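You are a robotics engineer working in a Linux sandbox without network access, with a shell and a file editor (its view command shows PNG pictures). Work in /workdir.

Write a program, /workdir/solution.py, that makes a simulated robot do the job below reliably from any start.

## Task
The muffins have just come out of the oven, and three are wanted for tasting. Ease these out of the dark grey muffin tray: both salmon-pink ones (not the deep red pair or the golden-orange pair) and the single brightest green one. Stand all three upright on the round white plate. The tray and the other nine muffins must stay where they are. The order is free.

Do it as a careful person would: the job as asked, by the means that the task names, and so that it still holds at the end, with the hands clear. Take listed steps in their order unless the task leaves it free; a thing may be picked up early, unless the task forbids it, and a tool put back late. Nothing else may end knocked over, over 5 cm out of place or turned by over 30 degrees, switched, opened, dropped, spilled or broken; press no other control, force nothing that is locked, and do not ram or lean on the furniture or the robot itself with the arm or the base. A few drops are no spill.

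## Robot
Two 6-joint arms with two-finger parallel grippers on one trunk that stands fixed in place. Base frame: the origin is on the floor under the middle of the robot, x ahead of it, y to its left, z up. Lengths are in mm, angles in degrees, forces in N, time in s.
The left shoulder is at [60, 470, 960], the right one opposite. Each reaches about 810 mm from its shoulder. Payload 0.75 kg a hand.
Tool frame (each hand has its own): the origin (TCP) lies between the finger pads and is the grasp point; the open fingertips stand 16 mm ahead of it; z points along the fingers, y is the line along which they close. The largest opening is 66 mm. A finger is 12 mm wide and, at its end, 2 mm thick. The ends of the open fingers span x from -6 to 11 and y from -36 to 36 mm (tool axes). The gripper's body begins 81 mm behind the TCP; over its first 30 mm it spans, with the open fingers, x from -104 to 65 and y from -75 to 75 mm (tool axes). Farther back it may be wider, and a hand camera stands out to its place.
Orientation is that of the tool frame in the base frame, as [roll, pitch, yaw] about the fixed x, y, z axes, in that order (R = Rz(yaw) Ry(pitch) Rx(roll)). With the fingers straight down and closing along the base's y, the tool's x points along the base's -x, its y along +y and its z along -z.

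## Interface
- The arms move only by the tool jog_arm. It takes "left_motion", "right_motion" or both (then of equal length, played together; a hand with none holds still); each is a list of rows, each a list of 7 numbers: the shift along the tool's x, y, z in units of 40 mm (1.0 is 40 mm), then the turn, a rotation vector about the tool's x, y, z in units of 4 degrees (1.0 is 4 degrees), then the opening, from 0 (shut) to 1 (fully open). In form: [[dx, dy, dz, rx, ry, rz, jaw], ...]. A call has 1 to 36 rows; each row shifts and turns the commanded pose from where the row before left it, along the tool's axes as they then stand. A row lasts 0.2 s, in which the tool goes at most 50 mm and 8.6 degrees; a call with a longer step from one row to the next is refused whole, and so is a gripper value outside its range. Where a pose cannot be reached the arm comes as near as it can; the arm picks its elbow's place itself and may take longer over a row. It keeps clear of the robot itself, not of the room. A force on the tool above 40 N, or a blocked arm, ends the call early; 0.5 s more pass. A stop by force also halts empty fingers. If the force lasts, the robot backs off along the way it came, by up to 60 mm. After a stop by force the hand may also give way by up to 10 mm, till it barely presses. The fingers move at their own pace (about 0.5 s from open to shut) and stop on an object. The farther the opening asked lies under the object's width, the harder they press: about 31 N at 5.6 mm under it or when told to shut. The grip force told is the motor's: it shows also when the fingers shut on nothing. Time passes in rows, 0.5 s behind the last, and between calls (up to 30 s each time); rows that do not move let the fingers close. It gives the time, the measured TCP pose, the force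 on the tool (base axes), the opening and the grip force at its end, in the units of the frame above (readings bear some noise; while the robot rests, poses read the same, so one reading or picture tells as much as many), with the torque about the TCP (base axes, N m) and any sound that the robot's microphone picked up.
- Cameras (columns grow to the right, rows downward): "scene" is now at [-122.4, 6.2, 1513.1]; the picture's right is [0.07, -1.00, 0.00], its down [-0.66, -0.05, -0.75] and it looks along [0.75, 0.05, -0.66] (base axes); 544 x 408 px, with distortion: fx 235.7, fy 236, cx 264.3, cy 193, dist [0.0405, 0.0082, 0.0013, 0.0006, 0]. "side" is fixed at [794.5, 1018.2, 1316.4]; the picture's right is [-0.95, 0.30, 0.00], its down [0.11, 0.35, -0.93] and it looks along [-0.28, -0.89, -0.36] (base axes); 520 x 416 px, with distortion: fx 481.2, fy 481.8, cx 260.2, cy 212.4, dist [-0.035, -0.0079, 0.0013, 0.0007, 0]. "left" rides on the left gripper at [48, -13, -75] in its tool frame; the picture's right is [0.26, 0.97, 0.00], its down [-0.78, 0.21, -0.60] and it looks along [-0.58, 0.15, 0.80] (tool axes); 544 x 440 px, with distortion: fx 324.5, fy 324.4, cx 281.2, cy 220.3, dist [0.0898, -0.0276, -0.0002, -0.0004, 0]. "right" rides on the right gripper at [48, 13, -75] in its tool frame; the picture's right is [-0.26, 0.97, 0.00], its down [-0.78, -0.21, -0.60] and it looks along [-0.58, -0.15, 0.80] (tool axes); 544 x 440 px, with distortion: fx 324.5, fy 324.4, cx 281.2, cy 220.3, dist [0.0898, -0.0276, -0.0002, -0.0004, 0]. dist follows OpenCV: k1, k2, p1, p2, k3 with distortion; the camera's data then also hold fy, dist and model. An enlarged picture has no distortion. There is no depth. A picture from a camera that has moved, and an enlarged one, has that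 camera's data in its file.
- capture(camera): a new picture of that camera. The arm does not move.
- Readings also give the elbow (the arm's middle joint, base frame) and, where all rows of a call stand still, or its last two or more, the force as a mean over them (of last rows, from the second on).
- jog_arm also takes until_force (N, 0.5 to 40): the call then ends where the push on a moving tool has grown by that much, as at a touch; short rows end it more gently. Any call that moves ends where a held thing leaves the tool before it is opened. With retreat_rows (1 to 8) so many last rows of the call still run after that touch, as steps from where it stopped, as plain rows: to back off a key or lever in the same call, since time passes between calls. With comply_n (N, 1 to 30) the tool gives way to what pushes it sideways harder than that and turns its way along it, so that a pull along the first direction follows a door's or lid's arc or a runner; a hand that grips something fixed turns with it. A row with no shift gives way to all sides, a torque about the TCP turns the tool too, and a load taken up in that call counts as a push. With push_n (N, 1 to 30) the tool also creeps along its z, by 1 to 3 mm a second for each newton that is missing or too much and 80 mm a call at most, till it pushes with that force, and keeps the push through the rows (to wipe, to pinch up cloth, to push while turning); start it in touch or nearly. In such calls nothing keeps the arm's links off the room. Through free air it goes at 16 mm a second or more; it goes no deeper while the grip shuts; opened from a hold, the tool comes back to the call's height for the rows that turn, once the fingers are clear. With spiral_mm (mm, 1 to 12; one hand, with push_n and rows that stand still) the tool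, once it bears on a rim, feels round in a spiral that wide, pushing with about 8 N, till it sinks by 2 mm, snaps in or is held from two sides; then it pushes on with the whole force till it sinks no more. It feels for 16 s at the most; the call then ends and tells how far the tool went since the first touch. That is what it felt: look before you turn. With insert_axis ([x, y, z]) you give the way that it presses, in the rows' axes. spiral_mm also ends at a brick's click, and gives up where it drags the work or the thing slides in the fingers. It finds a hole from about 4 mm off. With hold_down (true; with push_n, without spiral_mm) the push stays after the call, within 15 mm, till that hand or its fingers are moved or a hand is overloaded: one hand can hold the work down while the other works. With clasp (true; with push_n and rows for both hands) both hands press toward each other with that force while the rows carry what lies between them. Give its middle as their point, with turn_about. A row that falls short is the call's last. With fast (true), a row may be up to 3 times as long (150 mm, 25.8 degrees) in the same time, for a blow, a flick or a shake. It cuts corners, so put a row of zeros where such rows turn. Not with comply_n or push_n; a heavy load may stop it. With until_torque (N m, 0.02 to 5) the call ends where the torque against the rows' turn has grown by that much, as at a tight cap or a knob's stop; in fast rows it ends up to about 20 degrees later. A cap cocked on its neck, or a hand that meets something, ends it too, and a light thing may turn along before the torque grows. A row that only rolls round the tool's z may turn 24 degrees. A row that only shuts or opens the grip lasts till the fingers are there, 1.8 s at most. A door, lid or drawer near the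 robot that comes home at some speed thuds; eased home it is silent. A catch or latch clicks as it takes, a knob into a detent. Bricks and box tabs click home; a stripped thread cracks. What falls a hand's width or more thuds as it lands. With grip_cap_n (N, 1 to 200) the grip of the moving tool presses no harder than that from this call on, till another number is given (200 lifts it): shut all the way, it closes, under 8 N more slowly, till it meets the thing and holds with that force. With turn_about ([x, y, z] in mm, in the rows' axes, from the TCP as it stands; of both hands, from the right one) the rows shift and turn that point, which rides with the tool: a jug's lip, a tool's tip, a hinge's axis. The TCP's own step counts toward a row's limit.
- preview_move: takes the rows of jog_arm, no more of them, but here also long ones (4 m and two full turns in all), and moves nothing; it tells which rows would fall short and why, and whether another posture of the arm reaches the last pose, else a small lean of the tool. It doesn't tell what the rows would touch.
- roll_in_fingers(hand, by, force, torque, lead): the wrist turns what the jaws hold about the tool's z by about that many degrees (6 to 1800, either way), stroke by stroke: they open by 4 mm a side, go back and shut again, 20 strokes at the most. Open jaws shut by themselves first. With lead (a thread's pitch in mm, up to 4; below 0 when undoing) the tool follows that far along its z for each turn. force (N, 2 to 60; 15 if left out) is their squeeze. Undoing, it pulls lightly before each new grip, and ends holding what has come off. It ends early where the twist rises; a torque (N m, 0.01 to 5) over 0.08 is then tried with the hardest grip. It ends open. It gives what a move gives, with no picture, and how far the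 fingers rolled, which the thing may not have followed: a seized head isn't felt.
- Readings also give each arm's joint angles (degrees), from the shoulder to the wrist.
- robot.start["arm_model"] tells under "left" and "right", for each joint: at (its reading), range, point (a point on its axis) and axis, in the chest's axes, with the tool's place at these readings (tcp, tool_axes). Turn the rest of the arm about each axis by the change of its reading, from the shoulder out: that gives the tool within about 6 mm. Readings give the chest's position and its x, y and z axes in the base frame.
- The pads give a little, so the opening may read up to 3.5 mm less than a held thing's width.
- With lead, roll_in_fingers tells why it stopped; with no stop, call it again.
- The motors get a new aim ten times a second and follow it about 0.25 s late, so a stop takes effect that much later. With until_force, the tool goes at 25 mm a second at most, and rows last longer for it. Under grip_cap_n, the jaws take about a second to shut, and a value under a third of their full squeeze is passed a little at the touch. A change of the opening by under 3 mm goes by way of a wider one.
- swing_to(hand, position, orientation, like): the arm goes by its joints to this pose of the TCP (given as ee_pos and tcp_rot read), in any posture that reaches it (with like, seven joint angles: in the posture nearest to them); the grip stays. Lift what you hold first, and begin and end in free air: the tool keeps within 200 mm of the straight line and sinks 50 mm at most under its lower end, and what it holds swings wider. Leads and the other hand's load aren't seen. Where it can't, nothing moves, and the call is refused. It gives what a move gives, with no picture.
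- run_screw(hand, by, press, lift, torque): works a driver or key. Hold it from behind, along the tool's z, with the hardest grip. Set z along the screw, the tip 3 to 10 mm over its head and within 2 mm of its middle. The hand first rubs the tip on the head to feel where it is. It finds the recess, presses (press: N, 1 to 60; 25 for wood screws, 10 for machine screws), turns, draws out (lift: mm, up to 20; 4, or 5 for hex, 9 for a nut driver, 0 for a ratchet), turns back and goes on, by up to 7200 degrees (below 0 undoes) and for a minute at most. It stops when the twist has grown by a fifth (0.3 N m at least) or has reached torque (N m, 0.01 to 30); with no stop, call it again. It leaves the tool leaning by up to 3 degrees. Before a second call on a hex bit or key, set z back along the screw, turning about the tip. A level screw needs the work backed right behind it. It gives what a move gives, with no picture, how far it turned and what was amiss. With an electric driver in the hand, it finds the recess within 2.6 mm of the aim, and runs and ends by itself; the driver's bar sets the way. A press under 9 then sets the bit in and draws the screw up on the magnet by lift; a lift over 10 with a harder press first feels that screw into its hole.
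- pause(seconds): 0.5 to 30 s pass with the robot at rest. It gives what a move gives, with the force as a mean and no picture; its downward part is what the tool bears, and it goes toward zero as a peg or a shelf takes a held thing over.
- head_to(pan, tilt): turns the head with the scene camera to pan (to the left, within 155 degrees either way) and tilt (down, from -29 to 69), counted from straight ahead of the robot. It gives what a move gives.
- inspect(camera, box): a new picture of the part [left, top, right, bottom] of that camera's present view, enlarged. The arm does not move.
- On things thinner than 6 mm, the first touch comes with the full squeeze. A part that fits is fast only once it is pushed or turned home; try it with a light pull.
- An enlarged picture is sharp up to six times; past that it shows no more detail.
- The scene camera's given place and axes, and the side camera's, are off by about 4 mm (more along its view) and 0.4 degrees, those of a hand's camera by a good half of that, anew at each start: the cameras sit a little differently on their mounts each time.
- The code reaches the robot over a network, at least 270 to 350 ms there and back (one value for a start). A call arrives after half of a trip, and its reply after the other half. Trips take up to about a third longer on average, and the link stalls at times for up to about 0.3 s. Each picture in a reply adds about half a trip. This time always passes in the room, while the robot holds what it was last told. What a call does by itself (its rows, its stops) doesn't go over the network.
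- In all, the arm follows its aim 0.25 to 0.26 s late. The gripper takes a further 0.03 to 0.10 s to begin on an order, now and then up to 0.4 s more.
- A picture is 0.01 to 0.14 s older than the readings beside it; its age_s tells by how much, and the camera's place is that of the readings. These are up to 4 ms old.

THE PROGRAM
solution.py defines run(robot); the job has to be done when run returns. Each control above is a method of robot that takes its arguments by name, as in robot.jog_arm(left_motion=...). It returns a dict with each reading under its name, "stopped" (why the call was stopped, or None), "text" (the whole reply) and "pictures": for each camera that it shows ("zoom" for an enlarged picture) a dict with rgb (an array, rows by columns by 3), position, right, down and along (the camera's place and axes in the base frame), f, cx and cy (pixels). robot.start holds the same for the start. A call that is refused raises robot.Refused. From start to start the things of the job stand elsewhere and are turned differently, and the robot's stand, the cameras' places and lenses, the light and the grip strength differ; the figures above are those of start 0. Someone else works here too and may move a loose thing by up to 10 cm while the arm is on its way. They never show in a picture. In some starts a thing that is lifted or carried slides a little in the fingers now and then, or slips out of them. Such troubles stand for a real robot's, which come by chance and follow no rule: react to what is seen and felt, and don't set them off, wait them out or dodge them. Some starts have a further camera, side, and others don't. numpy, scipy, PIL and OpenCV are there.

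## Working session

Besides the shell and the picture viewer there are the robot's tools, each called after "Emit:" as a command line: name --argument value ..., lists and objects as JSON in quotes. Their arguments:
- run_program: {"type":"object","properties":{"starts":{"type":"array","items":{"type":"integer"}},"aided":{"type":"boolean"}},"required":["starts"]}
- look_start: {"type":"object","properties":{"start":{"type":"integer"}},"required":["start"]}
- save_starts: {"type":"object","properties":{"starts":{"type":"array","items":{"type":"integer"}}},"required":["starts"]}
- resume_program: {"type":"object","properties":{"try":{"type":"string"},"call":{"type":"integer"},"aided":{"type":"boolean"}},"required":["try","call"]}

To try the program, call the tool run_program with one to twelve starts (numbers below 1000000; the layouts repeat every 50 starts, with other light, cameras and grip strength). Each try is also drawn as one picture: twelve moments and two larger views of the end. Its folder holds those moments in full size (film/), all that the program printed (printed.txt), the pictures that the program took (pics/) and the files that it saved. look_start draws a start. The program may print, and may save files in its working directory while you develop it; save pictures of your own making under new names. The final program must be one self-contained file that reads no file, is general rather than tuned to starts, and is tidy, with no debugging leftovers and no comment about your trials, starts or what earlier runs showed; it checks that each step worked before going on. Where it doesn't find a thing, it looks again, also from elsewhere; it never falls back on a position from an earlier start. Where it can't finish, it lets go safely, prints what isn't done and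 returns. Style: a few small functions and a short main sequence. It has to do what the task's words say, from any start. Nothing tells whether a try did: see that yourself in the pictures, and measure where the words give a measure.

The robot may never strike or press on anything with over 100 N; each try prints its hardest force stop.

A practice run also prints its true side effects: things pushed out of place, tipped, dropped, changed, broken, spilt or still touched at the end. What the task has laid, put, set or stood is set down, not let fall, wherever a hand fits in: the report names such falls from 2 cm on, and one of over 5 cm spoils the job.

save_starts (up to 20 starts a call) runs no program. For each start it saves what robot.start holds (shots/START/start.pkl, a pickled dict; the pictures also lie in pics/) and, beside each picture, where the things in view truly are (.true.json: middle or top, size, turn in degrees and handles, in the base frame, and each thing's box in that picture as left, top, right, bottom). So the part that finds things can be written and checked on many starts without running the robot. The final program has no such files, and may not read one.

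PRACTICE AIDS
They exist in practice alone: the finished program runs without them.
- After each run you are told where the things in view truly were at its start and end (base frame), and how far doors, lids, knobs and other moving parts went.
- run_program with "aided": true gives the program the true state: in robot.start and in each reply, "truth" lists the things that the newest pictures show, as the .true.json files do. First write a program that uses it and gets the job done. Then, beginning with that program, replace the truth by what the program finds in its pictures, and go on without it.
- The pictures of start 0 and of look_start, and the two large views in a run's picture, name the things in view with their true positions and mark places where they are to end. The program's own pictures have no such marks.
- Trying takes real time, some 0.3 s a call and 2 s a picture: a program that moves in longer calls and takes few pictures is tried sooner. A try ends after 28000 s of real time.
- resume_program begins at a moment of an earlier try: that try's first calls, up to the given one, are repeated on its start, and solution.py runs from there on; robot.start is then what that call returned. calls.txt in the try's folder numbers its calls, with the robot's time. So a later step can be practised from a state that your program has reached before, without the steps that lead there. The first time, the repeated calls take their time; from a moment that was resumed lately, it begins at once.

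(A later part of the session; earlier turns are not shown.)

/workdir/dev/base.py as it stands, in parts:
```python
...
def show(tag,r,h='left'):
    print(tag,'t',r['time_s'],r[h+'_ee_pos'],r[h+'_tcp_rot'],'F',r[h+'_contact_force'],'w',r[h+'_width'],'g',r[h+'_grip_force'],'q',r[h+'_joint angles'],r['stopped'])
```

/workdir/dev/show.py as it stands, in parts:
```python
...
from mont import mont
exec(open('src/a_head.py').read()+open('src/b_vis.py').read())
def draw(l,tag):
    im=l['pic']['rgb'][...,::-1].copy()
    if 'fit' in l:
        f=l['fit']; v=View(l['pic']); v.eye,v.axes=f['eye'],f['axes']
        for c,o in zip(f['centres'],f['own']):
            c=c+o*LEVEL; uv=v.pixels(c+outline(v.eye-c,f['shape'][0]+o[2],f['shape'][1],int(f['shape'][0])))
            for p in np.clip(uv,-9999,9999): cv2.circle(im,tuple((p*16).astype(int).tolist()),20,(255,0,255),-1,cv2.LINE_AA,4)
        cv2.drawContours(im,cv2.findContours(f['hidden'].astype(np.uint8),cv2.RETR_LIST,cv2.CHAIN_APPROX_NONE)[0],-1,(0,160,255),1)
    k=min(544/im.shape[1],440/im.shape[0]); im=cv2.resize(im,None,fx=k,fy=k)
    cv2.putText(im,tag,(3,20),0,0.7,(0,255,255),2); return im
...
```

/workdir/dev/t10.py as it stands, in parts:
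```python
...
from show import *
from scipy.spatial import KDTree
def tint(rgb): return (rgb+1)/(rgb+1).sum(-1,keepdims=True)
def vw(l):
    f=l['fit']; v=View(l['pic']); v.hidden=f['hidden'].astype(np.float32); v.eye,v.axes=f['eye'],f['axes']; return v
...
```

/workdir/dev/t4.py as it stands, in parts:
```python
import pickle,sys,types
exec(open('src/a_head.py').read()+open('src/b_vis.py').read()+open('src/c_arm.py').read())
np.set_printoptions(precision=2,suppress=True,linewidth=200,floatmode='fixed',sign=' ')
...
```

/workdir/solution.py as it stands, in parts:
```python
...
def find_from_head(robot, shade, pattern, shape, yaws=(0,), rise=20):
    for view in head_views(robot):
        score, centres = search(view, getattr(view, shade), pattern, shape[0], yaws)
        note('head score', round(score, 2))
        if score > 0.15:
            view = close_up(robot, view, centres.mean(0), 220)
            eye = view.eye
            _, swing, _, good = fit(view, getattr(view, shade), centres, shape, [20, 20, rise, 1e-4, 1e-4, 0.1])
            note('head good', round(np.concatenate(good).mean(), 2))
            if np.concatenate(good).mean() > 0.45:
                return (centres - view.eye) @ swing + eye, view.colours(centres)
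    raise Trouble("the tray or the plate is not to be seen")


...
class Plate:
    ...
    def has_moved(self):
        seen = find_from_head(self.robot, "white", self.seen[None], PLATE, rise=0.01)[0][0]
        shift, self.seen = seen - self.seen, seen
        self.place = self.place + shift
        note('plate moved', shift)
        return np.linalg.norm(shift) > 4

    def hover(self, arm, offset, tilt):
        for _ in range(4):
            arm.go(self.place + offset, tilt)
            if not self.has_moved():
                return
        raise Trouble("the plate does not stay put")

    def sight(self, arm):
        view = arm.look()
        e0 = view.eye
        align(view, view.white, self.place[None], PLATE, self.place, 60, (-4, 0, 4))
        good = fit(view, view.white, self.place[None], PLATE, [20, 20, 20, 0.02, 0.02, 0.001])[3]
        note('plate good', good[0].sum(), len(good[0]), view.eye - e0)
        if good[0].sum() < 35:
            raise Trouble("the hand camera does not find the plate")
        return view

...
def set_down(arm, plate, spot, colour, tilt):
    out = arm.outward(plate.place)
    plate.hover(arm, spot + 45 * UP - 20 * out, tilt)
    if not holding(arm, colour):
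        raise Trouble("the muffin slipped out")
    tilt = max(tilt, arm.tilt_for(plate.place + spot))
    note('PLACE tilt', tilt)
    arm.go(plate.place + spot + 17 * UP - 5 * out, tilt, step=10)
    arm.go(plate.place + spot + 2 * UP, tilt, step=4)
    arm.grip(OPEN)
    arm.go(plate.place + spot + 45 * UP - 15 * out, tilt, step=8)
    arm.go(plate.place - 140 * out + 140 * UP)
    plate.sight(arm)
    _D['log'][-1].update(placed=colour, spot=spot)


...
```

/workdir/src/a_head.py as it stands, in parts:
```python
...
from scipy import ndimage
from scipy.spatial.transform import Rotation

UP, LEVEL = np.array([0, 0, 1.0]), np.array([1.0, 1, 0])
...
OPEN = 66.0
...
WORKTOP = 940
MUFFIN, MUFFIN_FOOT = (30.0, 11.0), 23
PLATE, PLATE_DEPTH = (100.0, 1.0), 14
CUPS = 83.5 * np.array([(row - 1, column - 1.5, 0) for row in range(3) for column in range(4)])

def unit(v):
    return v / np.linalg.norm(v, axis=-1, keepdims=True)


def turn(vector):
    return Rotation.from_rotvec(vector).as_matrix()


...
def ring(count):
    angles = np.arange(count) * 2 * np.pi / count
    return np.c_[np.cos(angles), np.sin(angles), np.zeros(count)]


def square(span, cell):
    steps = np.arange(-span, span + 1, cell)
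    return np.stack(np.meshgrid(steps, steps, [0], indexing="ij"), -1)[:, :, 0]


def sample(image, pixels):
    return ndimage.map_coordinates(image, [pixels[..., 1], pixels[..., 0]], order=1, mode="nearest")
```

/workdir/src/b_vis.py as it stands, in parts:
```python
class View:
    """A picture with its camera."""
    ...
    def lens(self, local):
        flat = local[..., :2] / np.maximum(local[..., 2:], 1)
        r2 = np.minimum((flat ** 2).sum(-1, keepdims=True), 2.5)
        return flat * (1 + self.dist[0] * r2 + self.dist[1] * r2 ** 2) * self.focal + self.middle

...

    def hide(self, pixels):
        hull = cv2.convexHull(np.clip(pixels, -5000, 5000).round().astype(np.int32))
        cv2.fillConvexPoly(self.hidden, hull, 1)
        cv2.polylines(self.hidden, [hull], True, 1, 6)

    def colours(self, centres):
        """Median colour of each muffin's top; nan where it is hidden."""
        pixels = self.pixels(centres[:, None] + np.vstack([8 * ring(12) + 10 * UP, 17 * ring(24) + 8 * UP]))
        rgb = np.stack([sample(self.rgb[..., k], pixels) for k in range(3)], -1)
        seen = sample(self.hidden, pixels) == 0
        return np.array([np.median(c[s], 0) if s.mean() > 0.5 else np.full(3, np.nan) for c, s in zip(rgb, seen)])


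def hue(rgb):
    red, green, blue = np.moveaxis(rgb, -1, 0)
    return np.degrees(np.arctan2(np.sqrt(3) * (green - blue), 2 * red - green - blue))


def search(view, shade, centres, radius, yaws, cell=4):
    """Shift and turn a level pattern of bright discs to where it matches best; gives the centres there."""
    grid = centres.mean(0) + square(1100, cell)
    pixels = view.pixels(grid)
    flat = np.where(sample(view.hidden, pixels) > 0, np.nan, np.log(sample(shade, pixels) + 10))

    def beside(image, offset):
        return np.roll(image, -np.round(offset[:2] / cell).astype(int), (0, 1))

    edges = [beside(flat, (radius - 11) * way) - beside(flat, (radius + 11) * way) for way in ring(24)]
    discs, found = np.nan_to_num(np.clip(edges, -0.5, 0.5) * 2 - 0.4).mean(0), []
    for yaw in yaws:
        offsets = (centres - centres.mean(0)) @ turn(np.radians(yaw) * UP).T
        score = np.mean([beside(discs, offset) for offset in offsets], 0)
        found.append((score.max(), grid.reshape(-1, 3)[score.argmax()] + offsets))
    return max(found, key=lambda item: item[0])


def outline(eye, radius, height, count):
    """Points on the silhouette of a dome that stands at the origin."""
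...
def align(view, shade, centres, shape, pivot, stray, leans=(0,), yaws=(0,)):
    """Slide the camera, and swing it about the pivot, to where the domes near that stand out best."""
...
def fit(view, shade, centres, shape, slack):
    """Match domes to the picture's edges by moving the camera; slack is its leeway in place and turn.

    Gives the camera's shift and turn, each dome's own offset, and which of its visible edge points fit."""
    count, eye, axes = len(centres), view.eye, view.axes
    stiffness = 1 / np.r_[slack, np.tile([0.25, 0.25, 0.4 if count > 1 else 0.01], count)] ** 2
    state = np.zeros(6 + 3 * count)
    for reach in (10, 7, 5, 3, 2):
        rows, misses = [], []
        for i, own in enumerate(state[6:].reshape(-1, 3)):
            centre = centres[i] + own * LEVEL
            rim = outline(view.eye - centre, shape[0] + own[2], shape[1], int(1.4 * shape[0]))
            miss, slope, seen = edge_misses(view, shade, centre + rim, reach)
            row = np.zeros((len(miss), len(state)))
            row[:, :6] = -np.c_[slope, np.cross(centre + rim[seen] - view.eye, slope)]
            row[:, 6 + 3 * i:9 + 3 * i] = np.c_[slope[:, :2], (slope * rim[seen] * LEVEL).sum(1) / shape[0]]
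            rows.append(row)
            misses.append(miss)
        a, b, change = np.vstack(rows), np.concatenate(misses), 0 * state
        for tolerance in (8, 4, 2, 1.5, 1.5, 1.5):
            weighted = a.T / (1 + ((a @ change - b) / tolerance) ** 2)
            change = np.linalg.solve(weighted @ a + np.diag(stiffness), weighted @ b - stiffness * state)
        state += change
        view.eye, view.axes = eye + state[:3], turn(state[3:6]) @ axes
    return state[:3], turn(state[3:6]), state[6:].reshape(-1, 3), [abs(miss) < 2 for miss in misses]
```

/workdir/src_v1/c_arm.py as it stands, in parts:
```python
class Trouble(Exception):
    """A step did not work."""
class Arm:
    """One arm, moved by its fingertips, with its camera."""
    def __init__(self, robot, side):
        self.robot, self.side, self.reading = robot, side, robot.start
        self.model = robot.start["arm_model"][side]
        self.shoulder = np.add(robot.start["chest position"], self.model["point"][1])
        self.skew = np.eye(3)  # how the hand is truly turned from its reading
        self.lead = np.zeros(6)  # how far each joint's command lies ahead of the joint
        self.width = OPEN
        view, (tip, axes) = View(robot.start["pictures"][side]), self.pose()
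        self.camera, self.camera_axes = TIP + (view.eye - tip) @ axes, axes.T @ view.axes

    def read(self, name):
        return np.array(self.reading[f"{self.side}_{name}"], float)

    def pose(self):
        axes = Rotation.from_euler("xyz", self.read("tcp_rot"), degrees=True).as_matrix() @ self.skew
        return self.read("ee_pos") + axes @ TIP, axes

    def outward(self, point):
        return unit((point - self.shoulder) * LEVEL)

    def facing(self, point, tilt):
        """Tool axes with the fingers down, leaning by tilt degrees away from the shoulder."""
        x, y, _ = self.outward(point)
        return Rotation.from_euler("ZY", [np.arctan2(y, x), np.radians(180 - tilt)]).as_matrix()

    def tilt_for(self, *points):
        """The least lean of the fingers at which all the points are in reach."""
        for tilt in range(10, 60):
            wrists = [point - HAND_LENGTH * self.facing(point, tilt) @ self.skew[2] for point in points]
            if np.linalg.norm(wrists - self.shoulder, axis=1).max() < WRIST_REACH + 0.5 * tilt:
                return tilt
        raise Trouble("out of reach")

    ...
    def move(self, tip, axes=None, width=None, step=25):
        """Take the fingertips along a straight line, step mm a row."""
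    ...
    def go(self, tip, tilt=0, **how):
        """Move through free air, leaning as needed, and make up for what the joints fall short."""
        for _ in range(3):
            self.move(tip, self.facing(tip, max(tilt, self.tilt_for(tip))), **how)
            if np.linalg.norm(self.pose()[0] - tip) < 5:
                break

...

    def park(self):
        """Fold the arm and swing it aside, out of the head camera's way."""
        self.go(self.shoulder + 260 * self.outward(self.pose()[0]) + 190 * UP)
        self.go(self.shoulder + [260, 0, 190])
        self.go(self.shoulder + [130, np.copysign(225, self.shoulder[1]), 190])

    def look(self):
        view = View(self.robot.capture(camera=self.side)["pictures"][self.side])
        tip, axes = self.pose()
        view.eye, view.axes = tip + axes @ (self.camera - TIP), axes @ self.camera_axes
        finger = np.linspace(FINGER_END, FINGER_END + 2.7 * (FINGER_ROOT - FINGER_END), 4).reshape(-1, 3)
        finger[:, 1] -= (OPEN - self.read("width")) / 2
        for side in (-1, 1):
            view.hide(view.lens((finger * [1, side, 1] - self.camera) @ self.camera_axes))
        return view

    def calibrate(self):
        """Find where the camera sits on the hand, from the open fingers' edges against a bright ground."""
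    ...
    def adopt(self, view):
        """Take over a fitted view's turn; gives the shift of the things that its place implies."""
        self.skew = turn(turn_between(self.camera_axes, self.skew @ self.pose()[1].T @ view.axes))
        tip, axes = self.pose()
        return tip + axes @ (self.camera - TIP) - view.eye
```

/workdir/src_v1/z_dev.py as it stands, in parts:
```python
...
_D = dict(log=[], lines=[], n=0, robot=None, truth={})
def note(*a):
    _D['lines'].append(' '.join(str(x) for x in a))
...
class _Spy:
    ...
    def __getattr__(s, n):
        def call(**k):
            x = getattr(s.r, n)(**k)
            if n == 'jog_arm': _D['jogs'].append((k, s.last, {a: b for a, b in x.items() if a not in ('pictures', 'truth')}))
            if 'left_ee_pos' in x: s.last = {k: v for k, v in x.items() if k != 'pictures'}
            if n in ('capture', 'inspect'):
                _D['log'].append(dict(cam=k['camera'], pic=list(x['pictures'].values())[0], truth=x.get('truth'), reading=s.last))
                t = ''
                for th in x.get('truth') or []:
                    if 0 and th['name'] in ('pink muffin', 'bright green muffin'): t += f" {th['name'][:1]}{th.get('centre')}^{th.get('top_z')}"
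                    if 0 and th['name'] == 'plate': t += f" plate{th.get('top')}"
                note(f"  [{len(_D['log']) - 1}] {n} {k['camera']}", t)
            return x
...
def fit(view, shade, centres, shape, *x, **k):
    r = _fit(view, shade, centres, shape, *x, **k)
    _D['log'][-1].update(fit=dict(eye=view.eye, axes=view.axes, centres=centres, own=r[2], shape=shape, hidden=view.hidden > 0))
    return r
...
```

View /workdir/dev/m1.png

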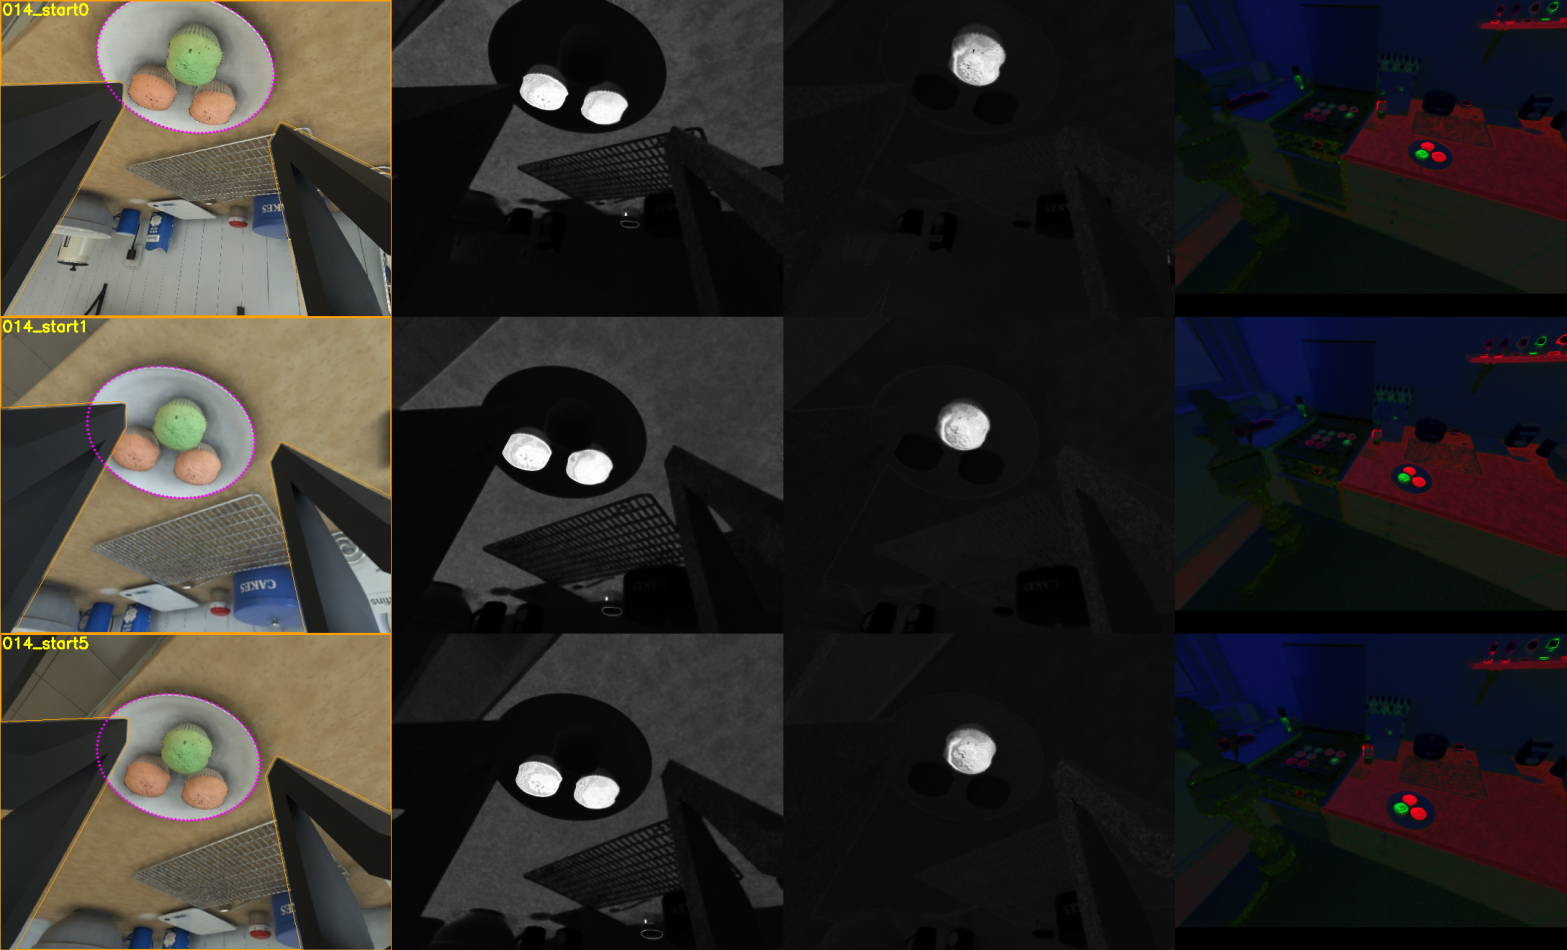

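```bash
cd /workdir && python3 - <<'E'
s=open('src/a_head.py').read()
s=s.replace("from scipy.spatial.transform","from scipy.spatial import KDTree\nfrom scipy.spatial.distance import pdist\nfrom scipy.spatial.transform")
s=s.replace("def unit(v):\n    return v / np.linalg.norm(v, axis=-1, keepdims=True)","def length(v):\n    return np.linalg.norm(v, axis=-1)\n\n\ndef unit(v):\n    return v / length(v)[..., None]")
s+='''def hue(rgb):
    red, green, blue = rgb.T
    return np.arctan2(np.sqrt(3) * (green - blue), 2 * red - green - blue)


def tint(rgb):
    return (rgb + 1) / (rgb + 1).sum(-1, keepdims=True)


'''
open('src/a_head.py','w').write(s)
s=open('src/b_vis.py').read()
a=s.index('    def colours('); b=s.index('def search(')
s=s[:a]+'''    def colours(self, centre):
        """The colours at the visible points of a muffin's top."""
        pixels = self.pixels(centre + np.vstack([8 * ring(8) + 10 * UP, 16 * ring(12) + 9 * UP, 23 * ring(16) + 6 * UP]))
        return np.transpose([sample(self.rgb[..., k], pixels) for k in range(3)])[sample(self.hidden, pixels) == 0]

    def likeness(self, colours, others):
        """A shade that is bright where the picture has these colours, except on the other muffins."""
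        gap = KDTree(tint(colours)).query(tint(self.rgb), k=[3])[0][..., 0]
        shade = 255 / (1 + (gap / 0.02) ** 2)
        for centre in others:
            paint(shade, self.pixels(centre + outline(self.eye - centre, *MUFFIN, 24)), 0)
        return shade


'''+s[b:]
a=s.index('    def hide('); b=s.index('    def colours(')
s=s[:a]+s[b:]
s='''def paint(image, pixels, value, margin=1):
    hull = cv2.convexHull(np.clip(pixels, -5000, 5000).round().astype(np.int32))
    cv2.fillConvexPoly(image, hull, value)
    cv2.polylines(image, [hull], True, value, margin)


'''+s
s=s.replace("def search(view, shade, centres, radius, yaws, cell=4):","def search(view, shade, centres, radius, span, present=(0,), yaws=(0,), cell=4):").replace("square(1100, cell)","square(span, cell)").replace("for offset in offsets], 0)","for offset in offsets[list(present)]], 0)")
s=s.replace('''    Gives the camera's shift and turn, each dome's own offset, and which''','''    Gives each dome's own offset and which''').replace("return state[:3], turn(state[3:6]), state[6:].reshape(-1, 3), [abs","return state[6:].reshape(-1, 3), [abs")
open('src/b_vis.py','w').write(s)
s=open('src/c_arm.py').read()
s=s.replace("view.hide(view.lens((finger * [1, side, 1] - self.camera) @ self.camera_axes))","paint(view.hidden, view.lens((finger * [1, side, 1] - self.camera) @ self.camera_axes), 1, 6)")
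a=s.index('    def go('); b=s.index('    def park(')
s=s[:a]+'''    def go(self, tip, tilt=0, step=25):
        """Move through free air, leaning as needed, and make up for what the joints fall short."""
        for tolerance in (5, 5, 20):
            self.move(tip, self.facing(tip, max(tilt, self.tilt_for(tip))), step=step)
            if length(self.pose()[0] - tip) < tolerance:
                return
        raise Trouble("the hand did not get to its aim")

    def grip(self, width, force=200):
        self.width, rows = width, [[0, 0, 0, 0, 0, 0, width / OPEN]] * 6
        self.reading = self.robot.jog_arm(**{f"{self.side}_motion": rows}, grip_cap_n=force)

    def holds(self):
        return self.width < MUFFIN[0] * 1.6 and self.read("grip_force") > 0.6

'''+s[b:]
open('src/c_arm.py','w').write(s)
s=open('src/z_dev.py').read()
s=s.replace("own=r[2]","own=r[0]")
s=s.replace("    _D['log'][-1].update(fit=dict(","    _D['log'][-1].setdefault('fits', []).append(dict(eye=view.eye, axes=view.axes, centres=centres, own=r[0], shape=shape))\n    _D['log'][-1].update(fit=dict(")
open('src/z_dev.py','w').write(s)
s=open('dev/show.py').read()
s=s.replace('''        f=l['fit']; v=View(l['pic']); v.eye,v.axes=f['eye'],f['axes']
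        for c,o in zip(f['centres'],f['own']):
''','''        v=View(l['pic'])
        for f,c,o in [(f,c,o) for f in l.get('fits',[l['fit']]) for c,o in zip(f['centres'],f['own'])]:
            v.eye,v.axes=f['eye'],f['axes']
''').replace("findContours(f['hidden']","findContours(l['fit']['hidden']")
open('dev/show.py','w').write(s)
E
cat > src/d_job.py <<'E'
def head_views(robot):
    for pan, tilt in ((20, 38), (45, 38), (-10, 45), (-40, 38), (20, 55)):
        robot.head_to(pan=pan, tilt=tilt)
        yield View(robot.capture(camera="scene")["pictures"]["scene"])


def close_up(robot, view, centre):
    pixels = view.pixels(centre + 220 * ring(16))
    box = np.clip([pixels.min(0), pixels.max(0)], 0, view.white.shape[::-1])
    return View(robot.inspect(camera="scene", box=box.ravel().astype(int).tolist())["pictures"]["zoom"])


def find_from_head(robot, name, shade, pattern, shape, present=(0,), yaws=(0,), rise=20):
    """Look round for a pattern of domes; gives their centres and the close-up fitted to them."""
    for view in head_views(robot):
        score, centres = search(view, getattr(view, shade), pattern, shape[0], 1100, present, yaws)
        note('head score', round(score, 2))
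        if score > 0.15:
            view = close_up(robot, view, centres.mean(0))
            eye, axes = view.eye, view.axes
            good = fit(view, getattr(view, shade), centres[list(present)], shape, [20, 20, rise, 1e-4, 1e-4, 0.1])[1]
            note('head good', round(np.concatenate(good).mean(), 2))
            if np.concatenate(good).mean() > 0.45:
                return (centres - view.eye) @ view.axes @ axes.T + eye, [view.colours(c) for c in centres]
    raise Trouble(f"the {name} is not to be seen")


def find_top(view, shade, place, stray, rise):
    """Move the camera so that an upright muffin shows at place; tells whether one does."""
    align(view, shade, place[None], MUFFIN, place, stray)
    good = fit(view, shade, place[None], MUFFIN, [10, 10, rise, 1e-4, 1e-4, 1e-4])[1][0]
    pixels = view.pixels(place + 0.7 * outline(view.eye - place, *MUFFIN, 24))
    filled = (sample(shade, pixels) > 100) | (sample(view.hidden, pixels) > 0)
    note('top good', good.sum(), len(good), 'filled', filled.mean().round(2))
    return good.sum() > max(10, 0.4 * len(good)) and filled.mean() > 0.8


class Tray:
    """The twelve cups, and which of them are still full."""

    def __init__(self, robot):
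        self.robot, self.full, self.cups = robot, set(range(len(CUPS))), CUPS + [600, 0, WORKTOP]
        self.colours = self.find(range(-90, 90, 3))
        self.medians = np.array([np.median(colours, 0) for colours in self.colours])

    def find(self, yaws=range(-45, 45, 3)):
        self.cups, colours = find_from_head(self.robot, "tray", "cake", self.cups, MUFFIN, self.full, yaws)
        return colours

    def wanted(self, plate):
        """The salmon-pink pair, which follows the deep red pair in hue, and the greenest muffin."""
        pinks = sorted(np.argsort(hue(self.medians))[2:4], key=lambda cup: length(self.cups[cup] - plate.place))
        return [*pinks, np.argmax(self.medians[:, 1] - self.medians[:, ::2].max(1))]

    def corner(self, plate):
        return self.cups[length(self.cups - plate.place).argmin()]

    def matches(self, view):
        """Whether the cups show the colours that the head camera saw in them, but for a common cast."""
        seen = {cup: view.colours(self.cups[cup]) for cup in self.full}
        casts = [tint(np.median(rgb, 0)) - tint(self.medians[cup]) for cup, rgb in seen.items() if len(rgb) > 18]
        note('casts', len(casts), (100 * length(casts - np.median(casts, 0))))
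        return len(casts) > 2 and length(casts - np.median(casts, 0)).mean() < 0.025

    def sight(self, arm, cup, wide):
        """Measure the tray with the hand camera; gives the place and the colours of one cup's muffin."""
        view, full, angles = arm.look(), sorted(self.full), (-4, 0, 4) if wide else (0,)
        slack = [20, 20, 20, 0.1, 0.1, 0.1] if wide else [5, 5, 3, 0.02, 0.02, 0.02]
        e0 = view.eye
        align(view, view.cake, self.cups[full], MUFFIN, self.cups[cup], 40 if wide else 20, angles, angles)
        own, good = fit(view, view.cake, self.cups[full], MUFFIN, slack)
        note('tray', self.cups[cup], own[full.index(cup)], 'good', good[full.index(cup)].sum(), round(np.concatenate(good).mean(), 2), 'shift', view.eye - e0)
        if np.concatenate(good).mean() < 0.45 or good[full.index(cup)].sum() < 10 or wide and not self.matches(view):
            raise Trouble("the hand camera does not find it in its cup")
        colours = view.colours(self.cups[cup])
        self.cups = self.cups + arm.adopt(view)
        return self.cups[cup] + own[full.index(cup)] * LEVEL, colours


class Muffin:
    """A wanted muffin: in its cup at first, later wherever it was put or fell."""

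    def __init__(self, name, tray, cup):
        self.name, self.tray, self.cup = name, tray, cup
        self.place, self.colours, self.tries = None, None, 0

    def in_cup(self):
        return self.cup in self.tray.full

    def sight(self, arm, wide=False):
        if self.in_cup():
            self.place, colours = self.tray.sight(arm, self.cup, wide)
            self.colours = colours if wide else self.colours
        else:
            view = arm.look()
            if not find_top(view, view.likeness(self.colours, []), self.place, *((48, 30) if wide else (20, 3))):
                raise Trouble("the hand camera does not find it standing upright")
            self.place = self.place + arm.adopt(view)
        note('muffin', self.place, 'off', (arm.pose()[0] - self.place) @ arm.facing(self.place, 0) * [-1, 1, -1])
        return self.place

    def visit(self, arm, tilt=0):
        """Bring the hand camera over the muffin, a little differently at each try, and measure it."""
        place = self.tray.cups[self.cup] if self.in_cup() else self.place
        arm.go(place - (70, 70, 45, 85)[self.tries % 4] * arm.outward(place) + 100 * UP, tilt)
        return self.sight(arm, wide=True)

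    def find(self, plate):
        """Look for the muffin by its colour, between and around the tray and the plate."""
        tray = self.tray
        others = [*tray.cups[list(tray.full - {self.cup})], *(plate.seen + offset for offset in plate.taken)]
        middle = (tray.cups[self.cup] + plate.seen) / 2 * LEVEL + (plate.seen[2] + 3) * UP
        for view in head_views(tray.robot):
            score, places = search(view, view.likeness(tray.colours[self.cup], others), middle[None], MUFFIN[0], 480)
            note('find', round(score, 2), places[0], length(view.pixels(places[0]) - view.pixels(tray.cups[self.cup])))
            if score > 0.3:
                self.place = places[0]
                at_home = length(unit(self.place - view.eye) - unit(tray.cups[self.cup] - view.eye)) < 0.012
                tray.full = tray.full | {self.cup} if at_home else tray.full - {self.cup}
                return
        raise Trouble("it is not to be seen")


class Plate:
    """The plate, as the head camera sees it and as the hand finds it, and what stands on it."""

    def __init__(self, robot):
        self.robot, self.taken = robot, []
        self.seen = self.place = find_from_head(robot, "plate", "white", np.array([[600, 0, WORKTOP + 20.0]]), PLATE)[0][0]

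    def has_moved(self):
        seen = find_from_head(self.robot, "plate", "white", self.seen[None], PLATE, rise=0.01)[0][0]
        shift, self.seen = seen - self.seen, seen
        self.place = self.place + shift
        note('plate moved', shift)
        return length(shift) > 4

    def hover(self, arm, offset, tilt=0):
        for _ in range(4):
            arm.go(self.place + offset, tilt)
            if not self.has_moved():
                return
        raise Trouble("the plate does not stay put")

    def sight(self, arm):
        view = arm.look()
        e0 = view.eye
        align(view, view.white, self.place[None], PLATE, self.place, 60, (-4, 0, 4))
        good = fit(view, view.white, self.place[None], PLATE, [20, 20, 20, 0.02, 0.02, 0.001])[1][0]
        note('plate good', good.sum(), len(good), view.eye - e0)
        if good.sum() < 35:
            raise Trouble("the hand camera does not find the plate")
        return view

    def measure(self, arm):
        self.hover(arm, 65 * UP - 80 * arm.outward(self.place), arm.tilt_for(self.place))
        arm.calibrate()
        self.place = self.place + arm.adopt(self.sight(arm))
        note('plate', self.place)

    def missing(self, arm, muffins):
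        """Look over the plate; gives the muffins that do not stand on it upright, leaving room for the rest."""
        self.hover(arm, 140 * (UP - arm.outward(self.place)))
        view, middle = self.sight(arm), self.place + (MUFFIN_FOOT - PLATE_DEPTH) * UP
        eye, self.taken, missing = view.eye, [], list(muffins)
        for muffin in (muffin for muffin in muffins if not muffin.in_cup()):
            shade = view.likeness(muffin.colours, [self.place + offset for offset in self.taken])
            upright = find_top(view, shade, middle, 64, 0.01)
            offset, view.eye = eye - view.eye, eye
            note('on plate', muffin.name, upright, offset @ arm.facing(middle, 0) * [-1, 1, -1])
            if upright and length(offset) < 56 and (length(offset) > 18 or len(missing) == 1):
                self.taken.append(middle + offset - self.place)
                missing.remove(muffin)
        return missing

    def free_spot(self, arm):
        """Of the spots that leave the most room between three muffins, the one farthest from the arm."""
        spots = 42 * ring(18) @ arm.facing(self.place, 0).T
        best = max(itertools.combinations(spots, 3 - len(self.taken)), key=lambda new: pdist([*self.taken, *new]).min().round())
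        return max(best, key=lambda spot: spot @ (arm.outward(self.place) - 0.3 * unit(arm.shoulder * LEVEL)))


def pick(arm, muffin, tilt):
    """Slide the fingertips down between the muffin and its cup, squeeze gently and lift; gives the lean used."""
    place = muffin.visit(arm, tilt)
    out, widths = arm.outward(place), (60, 56.5, 53) if muffin.in_cup() else (OPEN, 60, 55)
    tilt = max(tilt, arm.tilt_for(place + 10 * UP + 5 * out))
    note('PICK', muffin.cup, 'tilt', tilt)
    axes, steep = arm.facing(place, tilt), np.interp(tilt, (15, 40), (0, 1))
    for height in (55, 28, 16):
        arm.move(place + height * UP - 0.6 * (height - 5) * out, axes, widths[0], step=10)
        place = muffin.sight(arm)
    for width in widths:
        arm.move(place + 10 * UP - 3 * out, axes, width, step=5)
        place = muffin.sight(arm)
        arm.move(place - 3 * UP + (6 * steep - 1) * out, axes, step=3)
        note('   depth', (arm.pose()[0] - place) @ arm.facing(place, 0) * [-1, 1, -1])
        if arm.pose()[0][2] < place[2] + 3.5 + 2.5 * steep:
            break
    arm.move(place - 11 * UP + 8 * steep * out, axes, width - 5, step=3)
    note('   depth', (arm.pose()[0] - place) @ arm.facing(place, 0) * [-1, 1, -1])
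    arm.grip(43 - 4 * steep - muffin.tries, force=5)
    note('   hold', (arm.pose()[0] - place) @ arm.facing(place, 0) * [-1, 1, -1])
    arm.move(place + 30 * UP + 6 * steep * out, axes, step=6)
    arm.go(place + 48 * UP - 10 * out, tilt, step=10)
    if not arm.holds():
        raise Trouble("it did not come up with the fingers")
    muffin.tray.full.discard(muffin.cup)
    return tilt


def set_down(arm, place, tilt, width=OPEN):
    out, tilt = arm.outward(place), max(tilt, arm.tilt_for(place))
    note('PLACE tilt', tilt)
    for height, step in ((15, 10), (0, 4)):
        if not arm.holds():
            raise Trouble("it slipped out of the fingers")
        arm.go(place + height * (UP - out / 3), tilt, step)
    arm.grip(width)
    arm.go(place + 45 * (UP - out / 3), tilt, step=8)


def serve(arm, muffin, plate):
    """Take one muffin to the plate, by way of the tray's nearest corner if it sits in its cup."""
    spot, corners = plate.free_spot(arm), [muffin.tray.corner(plate)] if muffin.in_cup() else []
    note('spot', spot @ arm.facing(plate.place, 0) * [-1, 1, -1])
    for corner in corners:
        arm.go(corner - 70 * arm.outward(corner) + 110 * UP)
    tilt = pick(arm, muffin, min(arm.tilt_for(plate.place + spot) - 20, 22))
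    for corner in corners:
        arm.go(corner - 10 * arm.outward(corner) + 52 * UP, tilt)
    plate.hover(arm, spot + 45 * UP - 20 * arm.outward(plate.place), tilt)
    set_down(arm, plate.place + spot + 3 * UP, tilt)


def let_go(arm, muffin):
    """Put a muffin that is still held back where it came from, and take the hand away."""
    tip = arm.pose()[0]
    arm.move(tip + 30 * UP - 20 * arm.outward(tip), step=10)
    if arm.holds():
        arm.go(muffin.place + 55 * UP)
        set_down(arm, muffin.place, 0, 58)
    arm.grip(OPEN)
    arm.park()


def serve_all(arm, tray, plate, missing):
    """Serve the muffins of the list, striking each off once it is seen standing on the plate."""
    muffins = list(missing)
    while any(muffin.tries < TRIES for muffin in missing):
        muffin = next(muffin for muffin in missing if muffin.tries < TRIES)
        muffin.tries += 1
        try:
            if muffin.tries > 1:
                missing[:] = plate.missing(arm, muffins)
                if muffin not in missing:
                    continue
                arm.park()
                tray.find()
                muffin.find(plate)
            serve(arm, muffin, plate)
            missing[:] = plate.missing(arm, muffins)
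        except Trouble as trouble:
            print(f"The {muffin.name}: {trouble}.")
            note('TROUBLE', trouble)
            let_go(arm, muffin)


TRIES = 4
NAMES = ("first pink muffin", "second pink muffin", "green muffin")


def main(robot):
    arms = [Arm(robot, side) for side in ("right", "left")]
    for arm in arms:
        arm.park()
    tray, plate = Tray(robot), Plate(robot)
    arm = min(arms, key=lambda arm: length(arm.shoulder - tray.cups.mean(0)))
    missing = [Muffin(name, tray, cup) for name, cup in zip(NAMES, tray.wanted(plate))]
    missing[0].visit(arm)
    plate.measure(arm)
    serve_all(arm, tray, plate, missing)
    arm.park()
    plate.has_moved()
    for muffin in missing:
        print(f"Not done: the {muffin.name} does not stand on the plate.")


E
cat src/[a-d]_*.py src/z_dev.py > solution.py; python3 -c "import solution"; cat > dev/s.sh <<'E'
#!/bin/bash
for d in runs/$1_*; do echo "== $d"; grep -E 'PICK|hold |PLACE|TROUBLE|top good|on plate|find |Error|DROP' $d/notes.txt | sed 's/  */ /g; s/ muffin//; s/\[ /[/g' | tr '\n' ';' | sed 's/PICK/\nPICK/g'; echo; done
E
chmod +x dev/s.sh
```

```text
(no output)
```

Emit:
run_program --starts '[4,23,11]' --aided true

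```text
start 4: the program ran to its end; ended at 211 s after 121 calls; force stops 0; side effects: none; picture: runs/016_start4/film.png
truly, at the start (base frame, mm): pink muffin middle [580.0, 505.0, 930.0]; plate top [435.0, 21.0, 946.0], turned -102.0 degrees; pink muffin middle [578.0, 587.0, 932.0]; bright green muffin middle [661.0, 590.0, 932.0]; side plate middle [435.0, 21.0, 950.0], turned -102.0 degrees; wooden coaster middle [594.0, 316.0, 944.0], turned -94.0 degrees
truly, at the end (base frame, mm): pink muffin middle [421.0, -20.0, 963.0]; plate top [435.0, 21.0, 946.0], turned -102.0 degrees; pink muffin middle [478.0, 24.0, 964.0]; bright green muffin middle [407.0, 52.0, 965.0]; cooker oven dial middle [428.0, 700.0, 825.0], turned to 0.0 degrees (shut 0.0, open 260.0); cooker back right knob middle [427.0, 565.0, 825.0], turned to 0.0 degrees (shut 0.0, open 160.0); cooker back left knob middle [428.0, 835.0, 825.0], turned to 0.0 degrees (shut 0.0, open 160.0)
truly, parts that move: cooker front right knob turns from 0 (shut) to 160 (open) degrees: 0 at the start, 0 to 0 on the way, 0 at the end; cooker back right knob turns from 0 (shut) to 160 (open) degrees: 0 at the start, 0 to 0 on the way, 0 at the end; cooker oven dial turns from 0 (shut) to 260 (open) degrees: 0 at the start, 0 to 0 on the way, 0 at the end; cooker back left knob turns from 0 (shut) to 160 (open) degrees: 0 at the start, 0 to 0 on the way, 0 at the end; top drawer slides from 0 (shut) to 615 (open) mm: 0 at the start, 0 to 0 on the way, 0 at the end; second drawer slides from 0 (shut) to 615 (open) mm: 0 at the start, 0 to 0 on the way, 0 at the end

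start 23: the program ran to its end; ended at 498 s after 250 calls; force stops 0; side effects: none; picture: runs/016_start23/film.png
truly, at the start (base frame, mm): pink muffin middle [730.0, 505.0, 930.0]; plate top [576.0, 15.0, 946.0], turned -72.0 degrees; pink muffin middle [728.0, 587.0, 932.0]; bright green muffin middle [811.0, 590.0, 932.0]; side plate middle [576.0, 15.0, 950.0], turned -72.0 degrees
truly, at the end (base frame, mm): pink muffin middle [563.0, -26.0, 963.0]; plate top [576.0, 15.0, 946.0], turned -72.0 degrees; pink muffin middle [615.0, 30.0, 964.0]; bright green muffin middle [537.0, 46.0, 964.0]
truly, parts that move: cooker front right knob turns from 0 (shut) to 160 (open) degrees: 0 at the start, 0 to 0 on the way, 0 at the end; cooker back right knob turns from 0 (shut) to 160 (open) degrees: 0 at the start, 0 to 0 on the way, 0 at the end; top drawer slides from 0 (shut) to 615 (open) mm: 0 at the start, 0 to 0 on the way, 0 at the end; second drawer slides from 0 (shut) to 615 (open) mm: 0 at the start, 0 to 0 on the way, 0 at the end; cooker oven dial turns from 0 (shut) to 260 (open) degrees: 0 at the start, 0 to 0 on the way, 0 at the end
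The green muffin: the hand camera does not find it in its cup.
The green muffin: the hand camera does not find it in its cup.
The second pink muffin: out of reach.
The second pink muffin: out of reach.
The second pink muffin: the hand camera does not find it standing upright.
Not done: the second pink muffin does not stand on the plate.

start 11: the program ran to its end; ended at 235 s after 131 calls; force stops 0; side effects: none; picture: runs/016_start11/film.png
truly, at the start (base frame, mm): pink muffin middle [680.0, 455.0, 930.0]; plate top [538.0, 8.0, 946.0], turned -25.0 degrees; pink muffin middle [678.0, 537.0, 932.0]; bright green muffin middle [761.0, 540.0, 932.0]; side plate middle [538.0, 8.0, 950.0], turned -25.0 degrees
truly, at the end (base frame, mm): pink muffin middle [525.0, -30.0, 963.0]; plate top [537.0, 8.0, 946.0], turned -23.0 degrees; pink muffin middle [578.0, 20.0, 964.0]; bright green muffin middle [501.0, 43.0, 965.0]
truly, parts that move: cooker back right knob turns from 0 (shut) to 160 (open) degrees: 0 at the start, 0 to 0 on the way, 0 at the end; cooker front right knob turns from 0 (shut) to 160 (open) degrees: 0 at the start, 0 to 0 on the way, 0 at the end; cooker oven dial turns from 0 (shut) to 260 (open) degrees: 0 at the start, 0 to 0 on the way, 0 at the end; top drawer slides from 0 (shut) to 615 (open) mm: 0 at the start, 0 to 0 on the way, 0 at the end; second drawer slides from 0 (shut) to 615 (open) mm: 0 at the start, 0 to 0 on the way, 0 at the end
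```

```bash
cd /workdir && dev/s.sh 016
```

```text
== runs/016_start11

PICK 0 tilt 21; hold [3.9 0.2 -10.5];PLACE tilt 35;top good 24 42 filled 1.0;on plate first pink True [15.8 -36.8 0.0];
PICK 1 tilt 21; hold [4.3 -0.8 -11.9];PLACE tilt 35;top good 29 42 filled 1.0;on plate first pink True [16.1 -36.5 0.0];top good 22 42 filled 0.96;on plate second pink True [25.8 35.9 -0.0];
PICK 5 tilt 40; hold [10.0 -1.8 -5.5];PLACE tilt 40;top good 23 38 filled 1.0;on plate first pink True [16.8 -37.4 0.0];top good 26 42 filled 0.96;on plate second pink True [26.0 35.9 -0.0];top good 18 42 filled 1.0;on plate green True [-48.7 2.4 0.0];
== runs/016_start23

PICK 0 tilt 34; hold [10.4 0.6 -6.1];PLACE tilt 41;top good 29 38 filled 1.0;on plate first pink True [16.6 -40.3 -0.0];
PICK 1 tilt 36; hold [10.8 -0.4 -7.6];PLACE tilt 42;top good 30 37 filled 1.0;on plate first pink True [16.0 -40.4 -0.0];top good 25 42 filled 0.88;on plate second pink True [23.6 35.6 -0.0];
PICK 5 tilt 59;TROUBLE the hand camera does not find it in its cup;top good 25 42 filled 1.0;on plate first pink True [18.9 34.7 0.0];top good 22 37 filled 0.79;on plate second pink False [14.3 -40.1 0.0];find 0.6 [781.0 567.9 962.6] 1.177470324881897;TROUBLE the hand camera does not find it in its cup;top good 22 42 filled 1.0;on plate first pink True [19.3 35.1 0.0];top good 20 35 filled 0.79;on plate second pink False [14.4 -40.2 0.0];find 0.54 [1067.3 -46.7 962.6] 176.55655728826474;TROUBLE out of reach;top good 19 42 filled 1.0;on plate first pink True [18.8 34.9 0.0];top good 22 36 filled 0.79;on plate second pink False [14.4 -40.2 0.0];find 0.54 [1067.4 -46.6 962.6] 176.5469600878477;TROUBLE out of reach;top good 18 42 filled 1.0;on plate first pink True [19.3 35.2 0.0];top good 20 34 filled 0.79;on plate second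 pink False [14.2 -40.5 0.0];find 0.55 [475.3 421.4 962.6] 42.58551936272511;top good 20 42 filled 0.08;TROUBLE the hand camera does not find it standing upright;top good 30 36 filled 1.0;on plate first pink True [15.7 -40.5 -0.0];top good 26 42 filled 0.88;on plate second pink True [23.9 35.4 -0.0];find 0.6 [780.9 567.8 962.6] 1.168014603417936;
PICK 5 tilt 58; hold [5.5 3.3 -0.6];PLACE tilt 58;top good 20 42 filled 1.0;on plate first pink True [18.5 35.2 0.0];top good 20 38 filled 0.79;on plate second pink False [14.9 -39.8 0.0];top good 23 42 filled 0.96;on plate green True [-50.1 -1.6 -0.0];
== runs/016_start4

PICK 0 tilt 10; hold [1.4 -0.7 -12.5];PLACE tilt 16;top good 30 42 filled 1.0;on plate first pink True [22.4 -37.7 0.0];
PICK 1 tilt 10; hold [1.1 -0.1 -14.8];PLACE tilt 16;top good 23 42 filled 1.0;on plate first pink True [23.5 34.1 0.0];top good 27 42 filled 1.0;on plate second pink True [21.9 -37.1 0.0];
PICK 5 tilt 17; hold [3.7 -0.7 -9.9];PLACE tilt 17;top good 22 42 filled 1.0;on plate first pink True [23.6 33.8 0.0];top good 26 42 filled 1.0;on plate second pink True [21.2 -37.0 0.0];top good 29 42 filled 1.0;on plate green True [-42.3 -1.1 -0.0];
```

```bash
cd /workdir && grep -v 'capture scene\|head \|inspect' runs/016_start23/notes.txt | sed 's/  */ /g; s/\[ /[/g' | grep -B5 -A22 'PICK 5' | cut -c1-160; grep -B4 'filled 0.79' runs/016_start23/notes.txt | grep capture
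```

```text
 move l [744.7 578.0 1034.4] err [-1.0 2.1 -1.8] F [-26.5 -4.8 -7.0] w 66.1 g 0.1 skew [0.1 -2.0 -0.2] t 182.9 
 [29] capture left 
tray [813.9 588.9 934.4] [-0.5 -0.5 0.1] good 29 0.89 shift [-4.9 -1.2 0.2]
casts 7 [1.7 0.5 0.6 0.7 0.3 1.5 2.0]
muffin [818.0 589.9 933.6] off [-74.8 1.9 99.1]
PICK 5 tilt 59
 move l [788.4 585.2 988.6] err [1.1 -1.0 -1.8] F [4.4 -0.3 6.8] w 60.0 g 0.1 skew [0.1 -2.4 0.0] t 186.7 
 [30] capture left 
tray [818.5 590.4 933.6] [-0.2 -0.3 -0.2] good 21 0.64 shift [-0.4 -2.0 3.2]
muffin [818.7 592.0 931.5] off [-30.2 -3.1 55.2]
 move l [805.0 589.9 959.5] err [0.7 1.9 -4.0] F [-22.6 -4.5 1.0] w 60.0 g 0.2 skew [0.2 -1.7 -0.1] t 189.4 
 [31] capture left 
tray [818.9 592.3 931.5] [-0.2 -0.4 0.2] good 30 0.56 shift [-1.7 0.3 -0.5]
muffin [820.5 591.7 931.8] off [-14.5 2.4 23.6]
 move l [813.9 590.6 947.8] err [0.5 0.8 -4.4] F [-19.6 -2.0 0.3] w 60.0 g 0.1 skew [0.2 -1.8 -0.2] t 191.7 
 [32] capture left 
tray [820.6 592.0 931.8] [-0.2 -0.1 0.5] good 23 0.46 shift [-3.8 -0.2 0.7]
muffin [824.1 592.7 931.7] off [-9.9 0.1 11.7]
 move l [821.2 592.2 941.7] err [0.6 -0.4 -4.8] F [-26.1 -3.2 -1.6] w 60.0 g 0.0 skew [0.6 -1.5 -0.1] t 194.0 
 [33] capture left 
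tray [824.3 592.8 931.7] [-0.1 0.1 0.4] good 19 0.44 shift [6.8 2.7 -3.8]
TROUBLE the hand camera does not find it in its cup
 move l [802.0 588.7 966.9] err [-0.2 0.0 -2.5] F [36.5 6.2 1.0] w 60.0 g 0.0 skew [0.6 -1.5 -0.1] t 196.8 
 grip [801.9 588.6 964.7] F [2.2 -0.3 1.6] w 66.3 g 0.1 skew [0.6 -1.5 -0.1] t 200.1 
 move l [316.9 511.0 1149.9] err [-0.6 -2.1 -2.2] F [2.5 1.4 -6.0] w 66.3 g 0.0 skew [0.6 -1.5 -0.1] t 205.7 
 move l [320.2 470.0 1149.9] err [-2.0 -0.6 1.5] F [-4.3 0.9 -9.3] w 66.3 g 0.0 skew [0.6 -1.5 -0.1] t 207.4 
 move l [190.2 695.0 1149.9] err [0.8 1.0 2.4] F [-3.9 -7.8 -9.2] w 66.3 g 0.1 skew [0.6 -1.5 -0.1] t 210.9 
 move l [474.3 111.1 1093.0] err [-1.9 -1.0 -1.9] F [-3.1 3.0 0.2] w 66.3 g 0.1 skew [0.6 -1.5 -0.1] t 217.7 
--
 move l [731.8 578.6 1036.2] err [-0.5 2.1 3.4] F [-26.8 -4.0 -7.2] w 66.3 g 0.0 skew [0.6 -1.5 -0.1] t 425.1 
 [66] capture left 
tray [815.7 592.2 936.2] [-0.5 -0.5 0.3] good 33 0.91 shift [-1.8 -2.4 1.6]
casts 7 [1.7 0.7 0.6 1.4 0.9 1.5 1.0]
muffin [817.3 591.7 933.2] off [-86.5 3.2 106.4]
PICK 5 tilt 58
 move l [787.7 586.9 988.2] err [0.7 3.1 -2.3] F [-2.4 -0.3 5.0] w 60.0 g 0.1 skew [-0.7 -2.3 -1.0] t 429.0 
 [67] capture left 
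tray [817.8 592.2 933.2] [-0.3 -0.2 -0.2] good 20 0.65 shift [-1.0 0.1 2.3]
muffin [818.5 592.0 931.7] off [-30.2 2.9 54.1]
 move l [804.9 589.8 959.7] err [1.2 -1.2 -4.7] F [-27.2 -5.6 -1.2] w 60.0 g 0.1 skew [-0.8 -1.8 -0.8] t 431.8 
 [68] capture left 
tray [818.8 592.1 931.7] [-0.1 -0.4 0.2] good 26 0.52 shift [-1.2 0.0 -0.3]
muffin [820.0 591.6 932.1] off [-14.3 -0.8 22.9]
 move l [813.5 590.5 948.1] err [0.5 0.1 -4.5] F [-2.6 0.2 2.7] w 60.0 g 0.0 skew [-0.9 -1.8 -0.9] t 434.3 
 [69] capture left 
tray [820.1 592.0 932.1] [-0.1 -0.3 0.2] good 24 0.46 shift [-1.0 1.5 0.1]
muffin [820.6 591.6 932.0] off [-6.7 -0.0 11.6]
 move l [817.6 591.1 942.0] err [1.3 -0.3 -1.8] F [-19.3 -2.1 0.7] w 60.0 g 0.0 skew [-0.1 -1.7 -0.2] t 436.3 
 [70] capture left 
tray [820.7 591.8 932.0] [-0.1 -0.2 0.5] good 23 0.52 shift [-2.2 -0.8 -0.6]
muffin [822.9 592.2 932.7] off [-4.1 -0.8 7.6]
 move l [827.9 593.0 929.7] err [2.1 -0.5 6.7] F [9.5 1.6 5.6] w 60.2 g 0.1 skew [-0.0 -1.8 -0.8] t 439.2 
 depth [7.0 -0.8 3.7]
 move l [830.8 593.4 921.7] err [-2.8 1.1 24.0] F [-9.2 -1.7 12.9] w 55.3 g 0.1 skew [-0.0 -1.8 -0.8] t 441.5 
 depth [5.4 1.6 13.0]
 grip [827.8 596.3 932.1] F [7.8 0.7 8.4] w 43.6 g 3.2 skew [-0.0 -1.8 -0.8] t 444.5 
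 hold [5.5 3.3 -0.6]
  [36] capture left 
  [43] capture left 
  [49] capture left 
  [55] capture left 
  [75] capture left 
```

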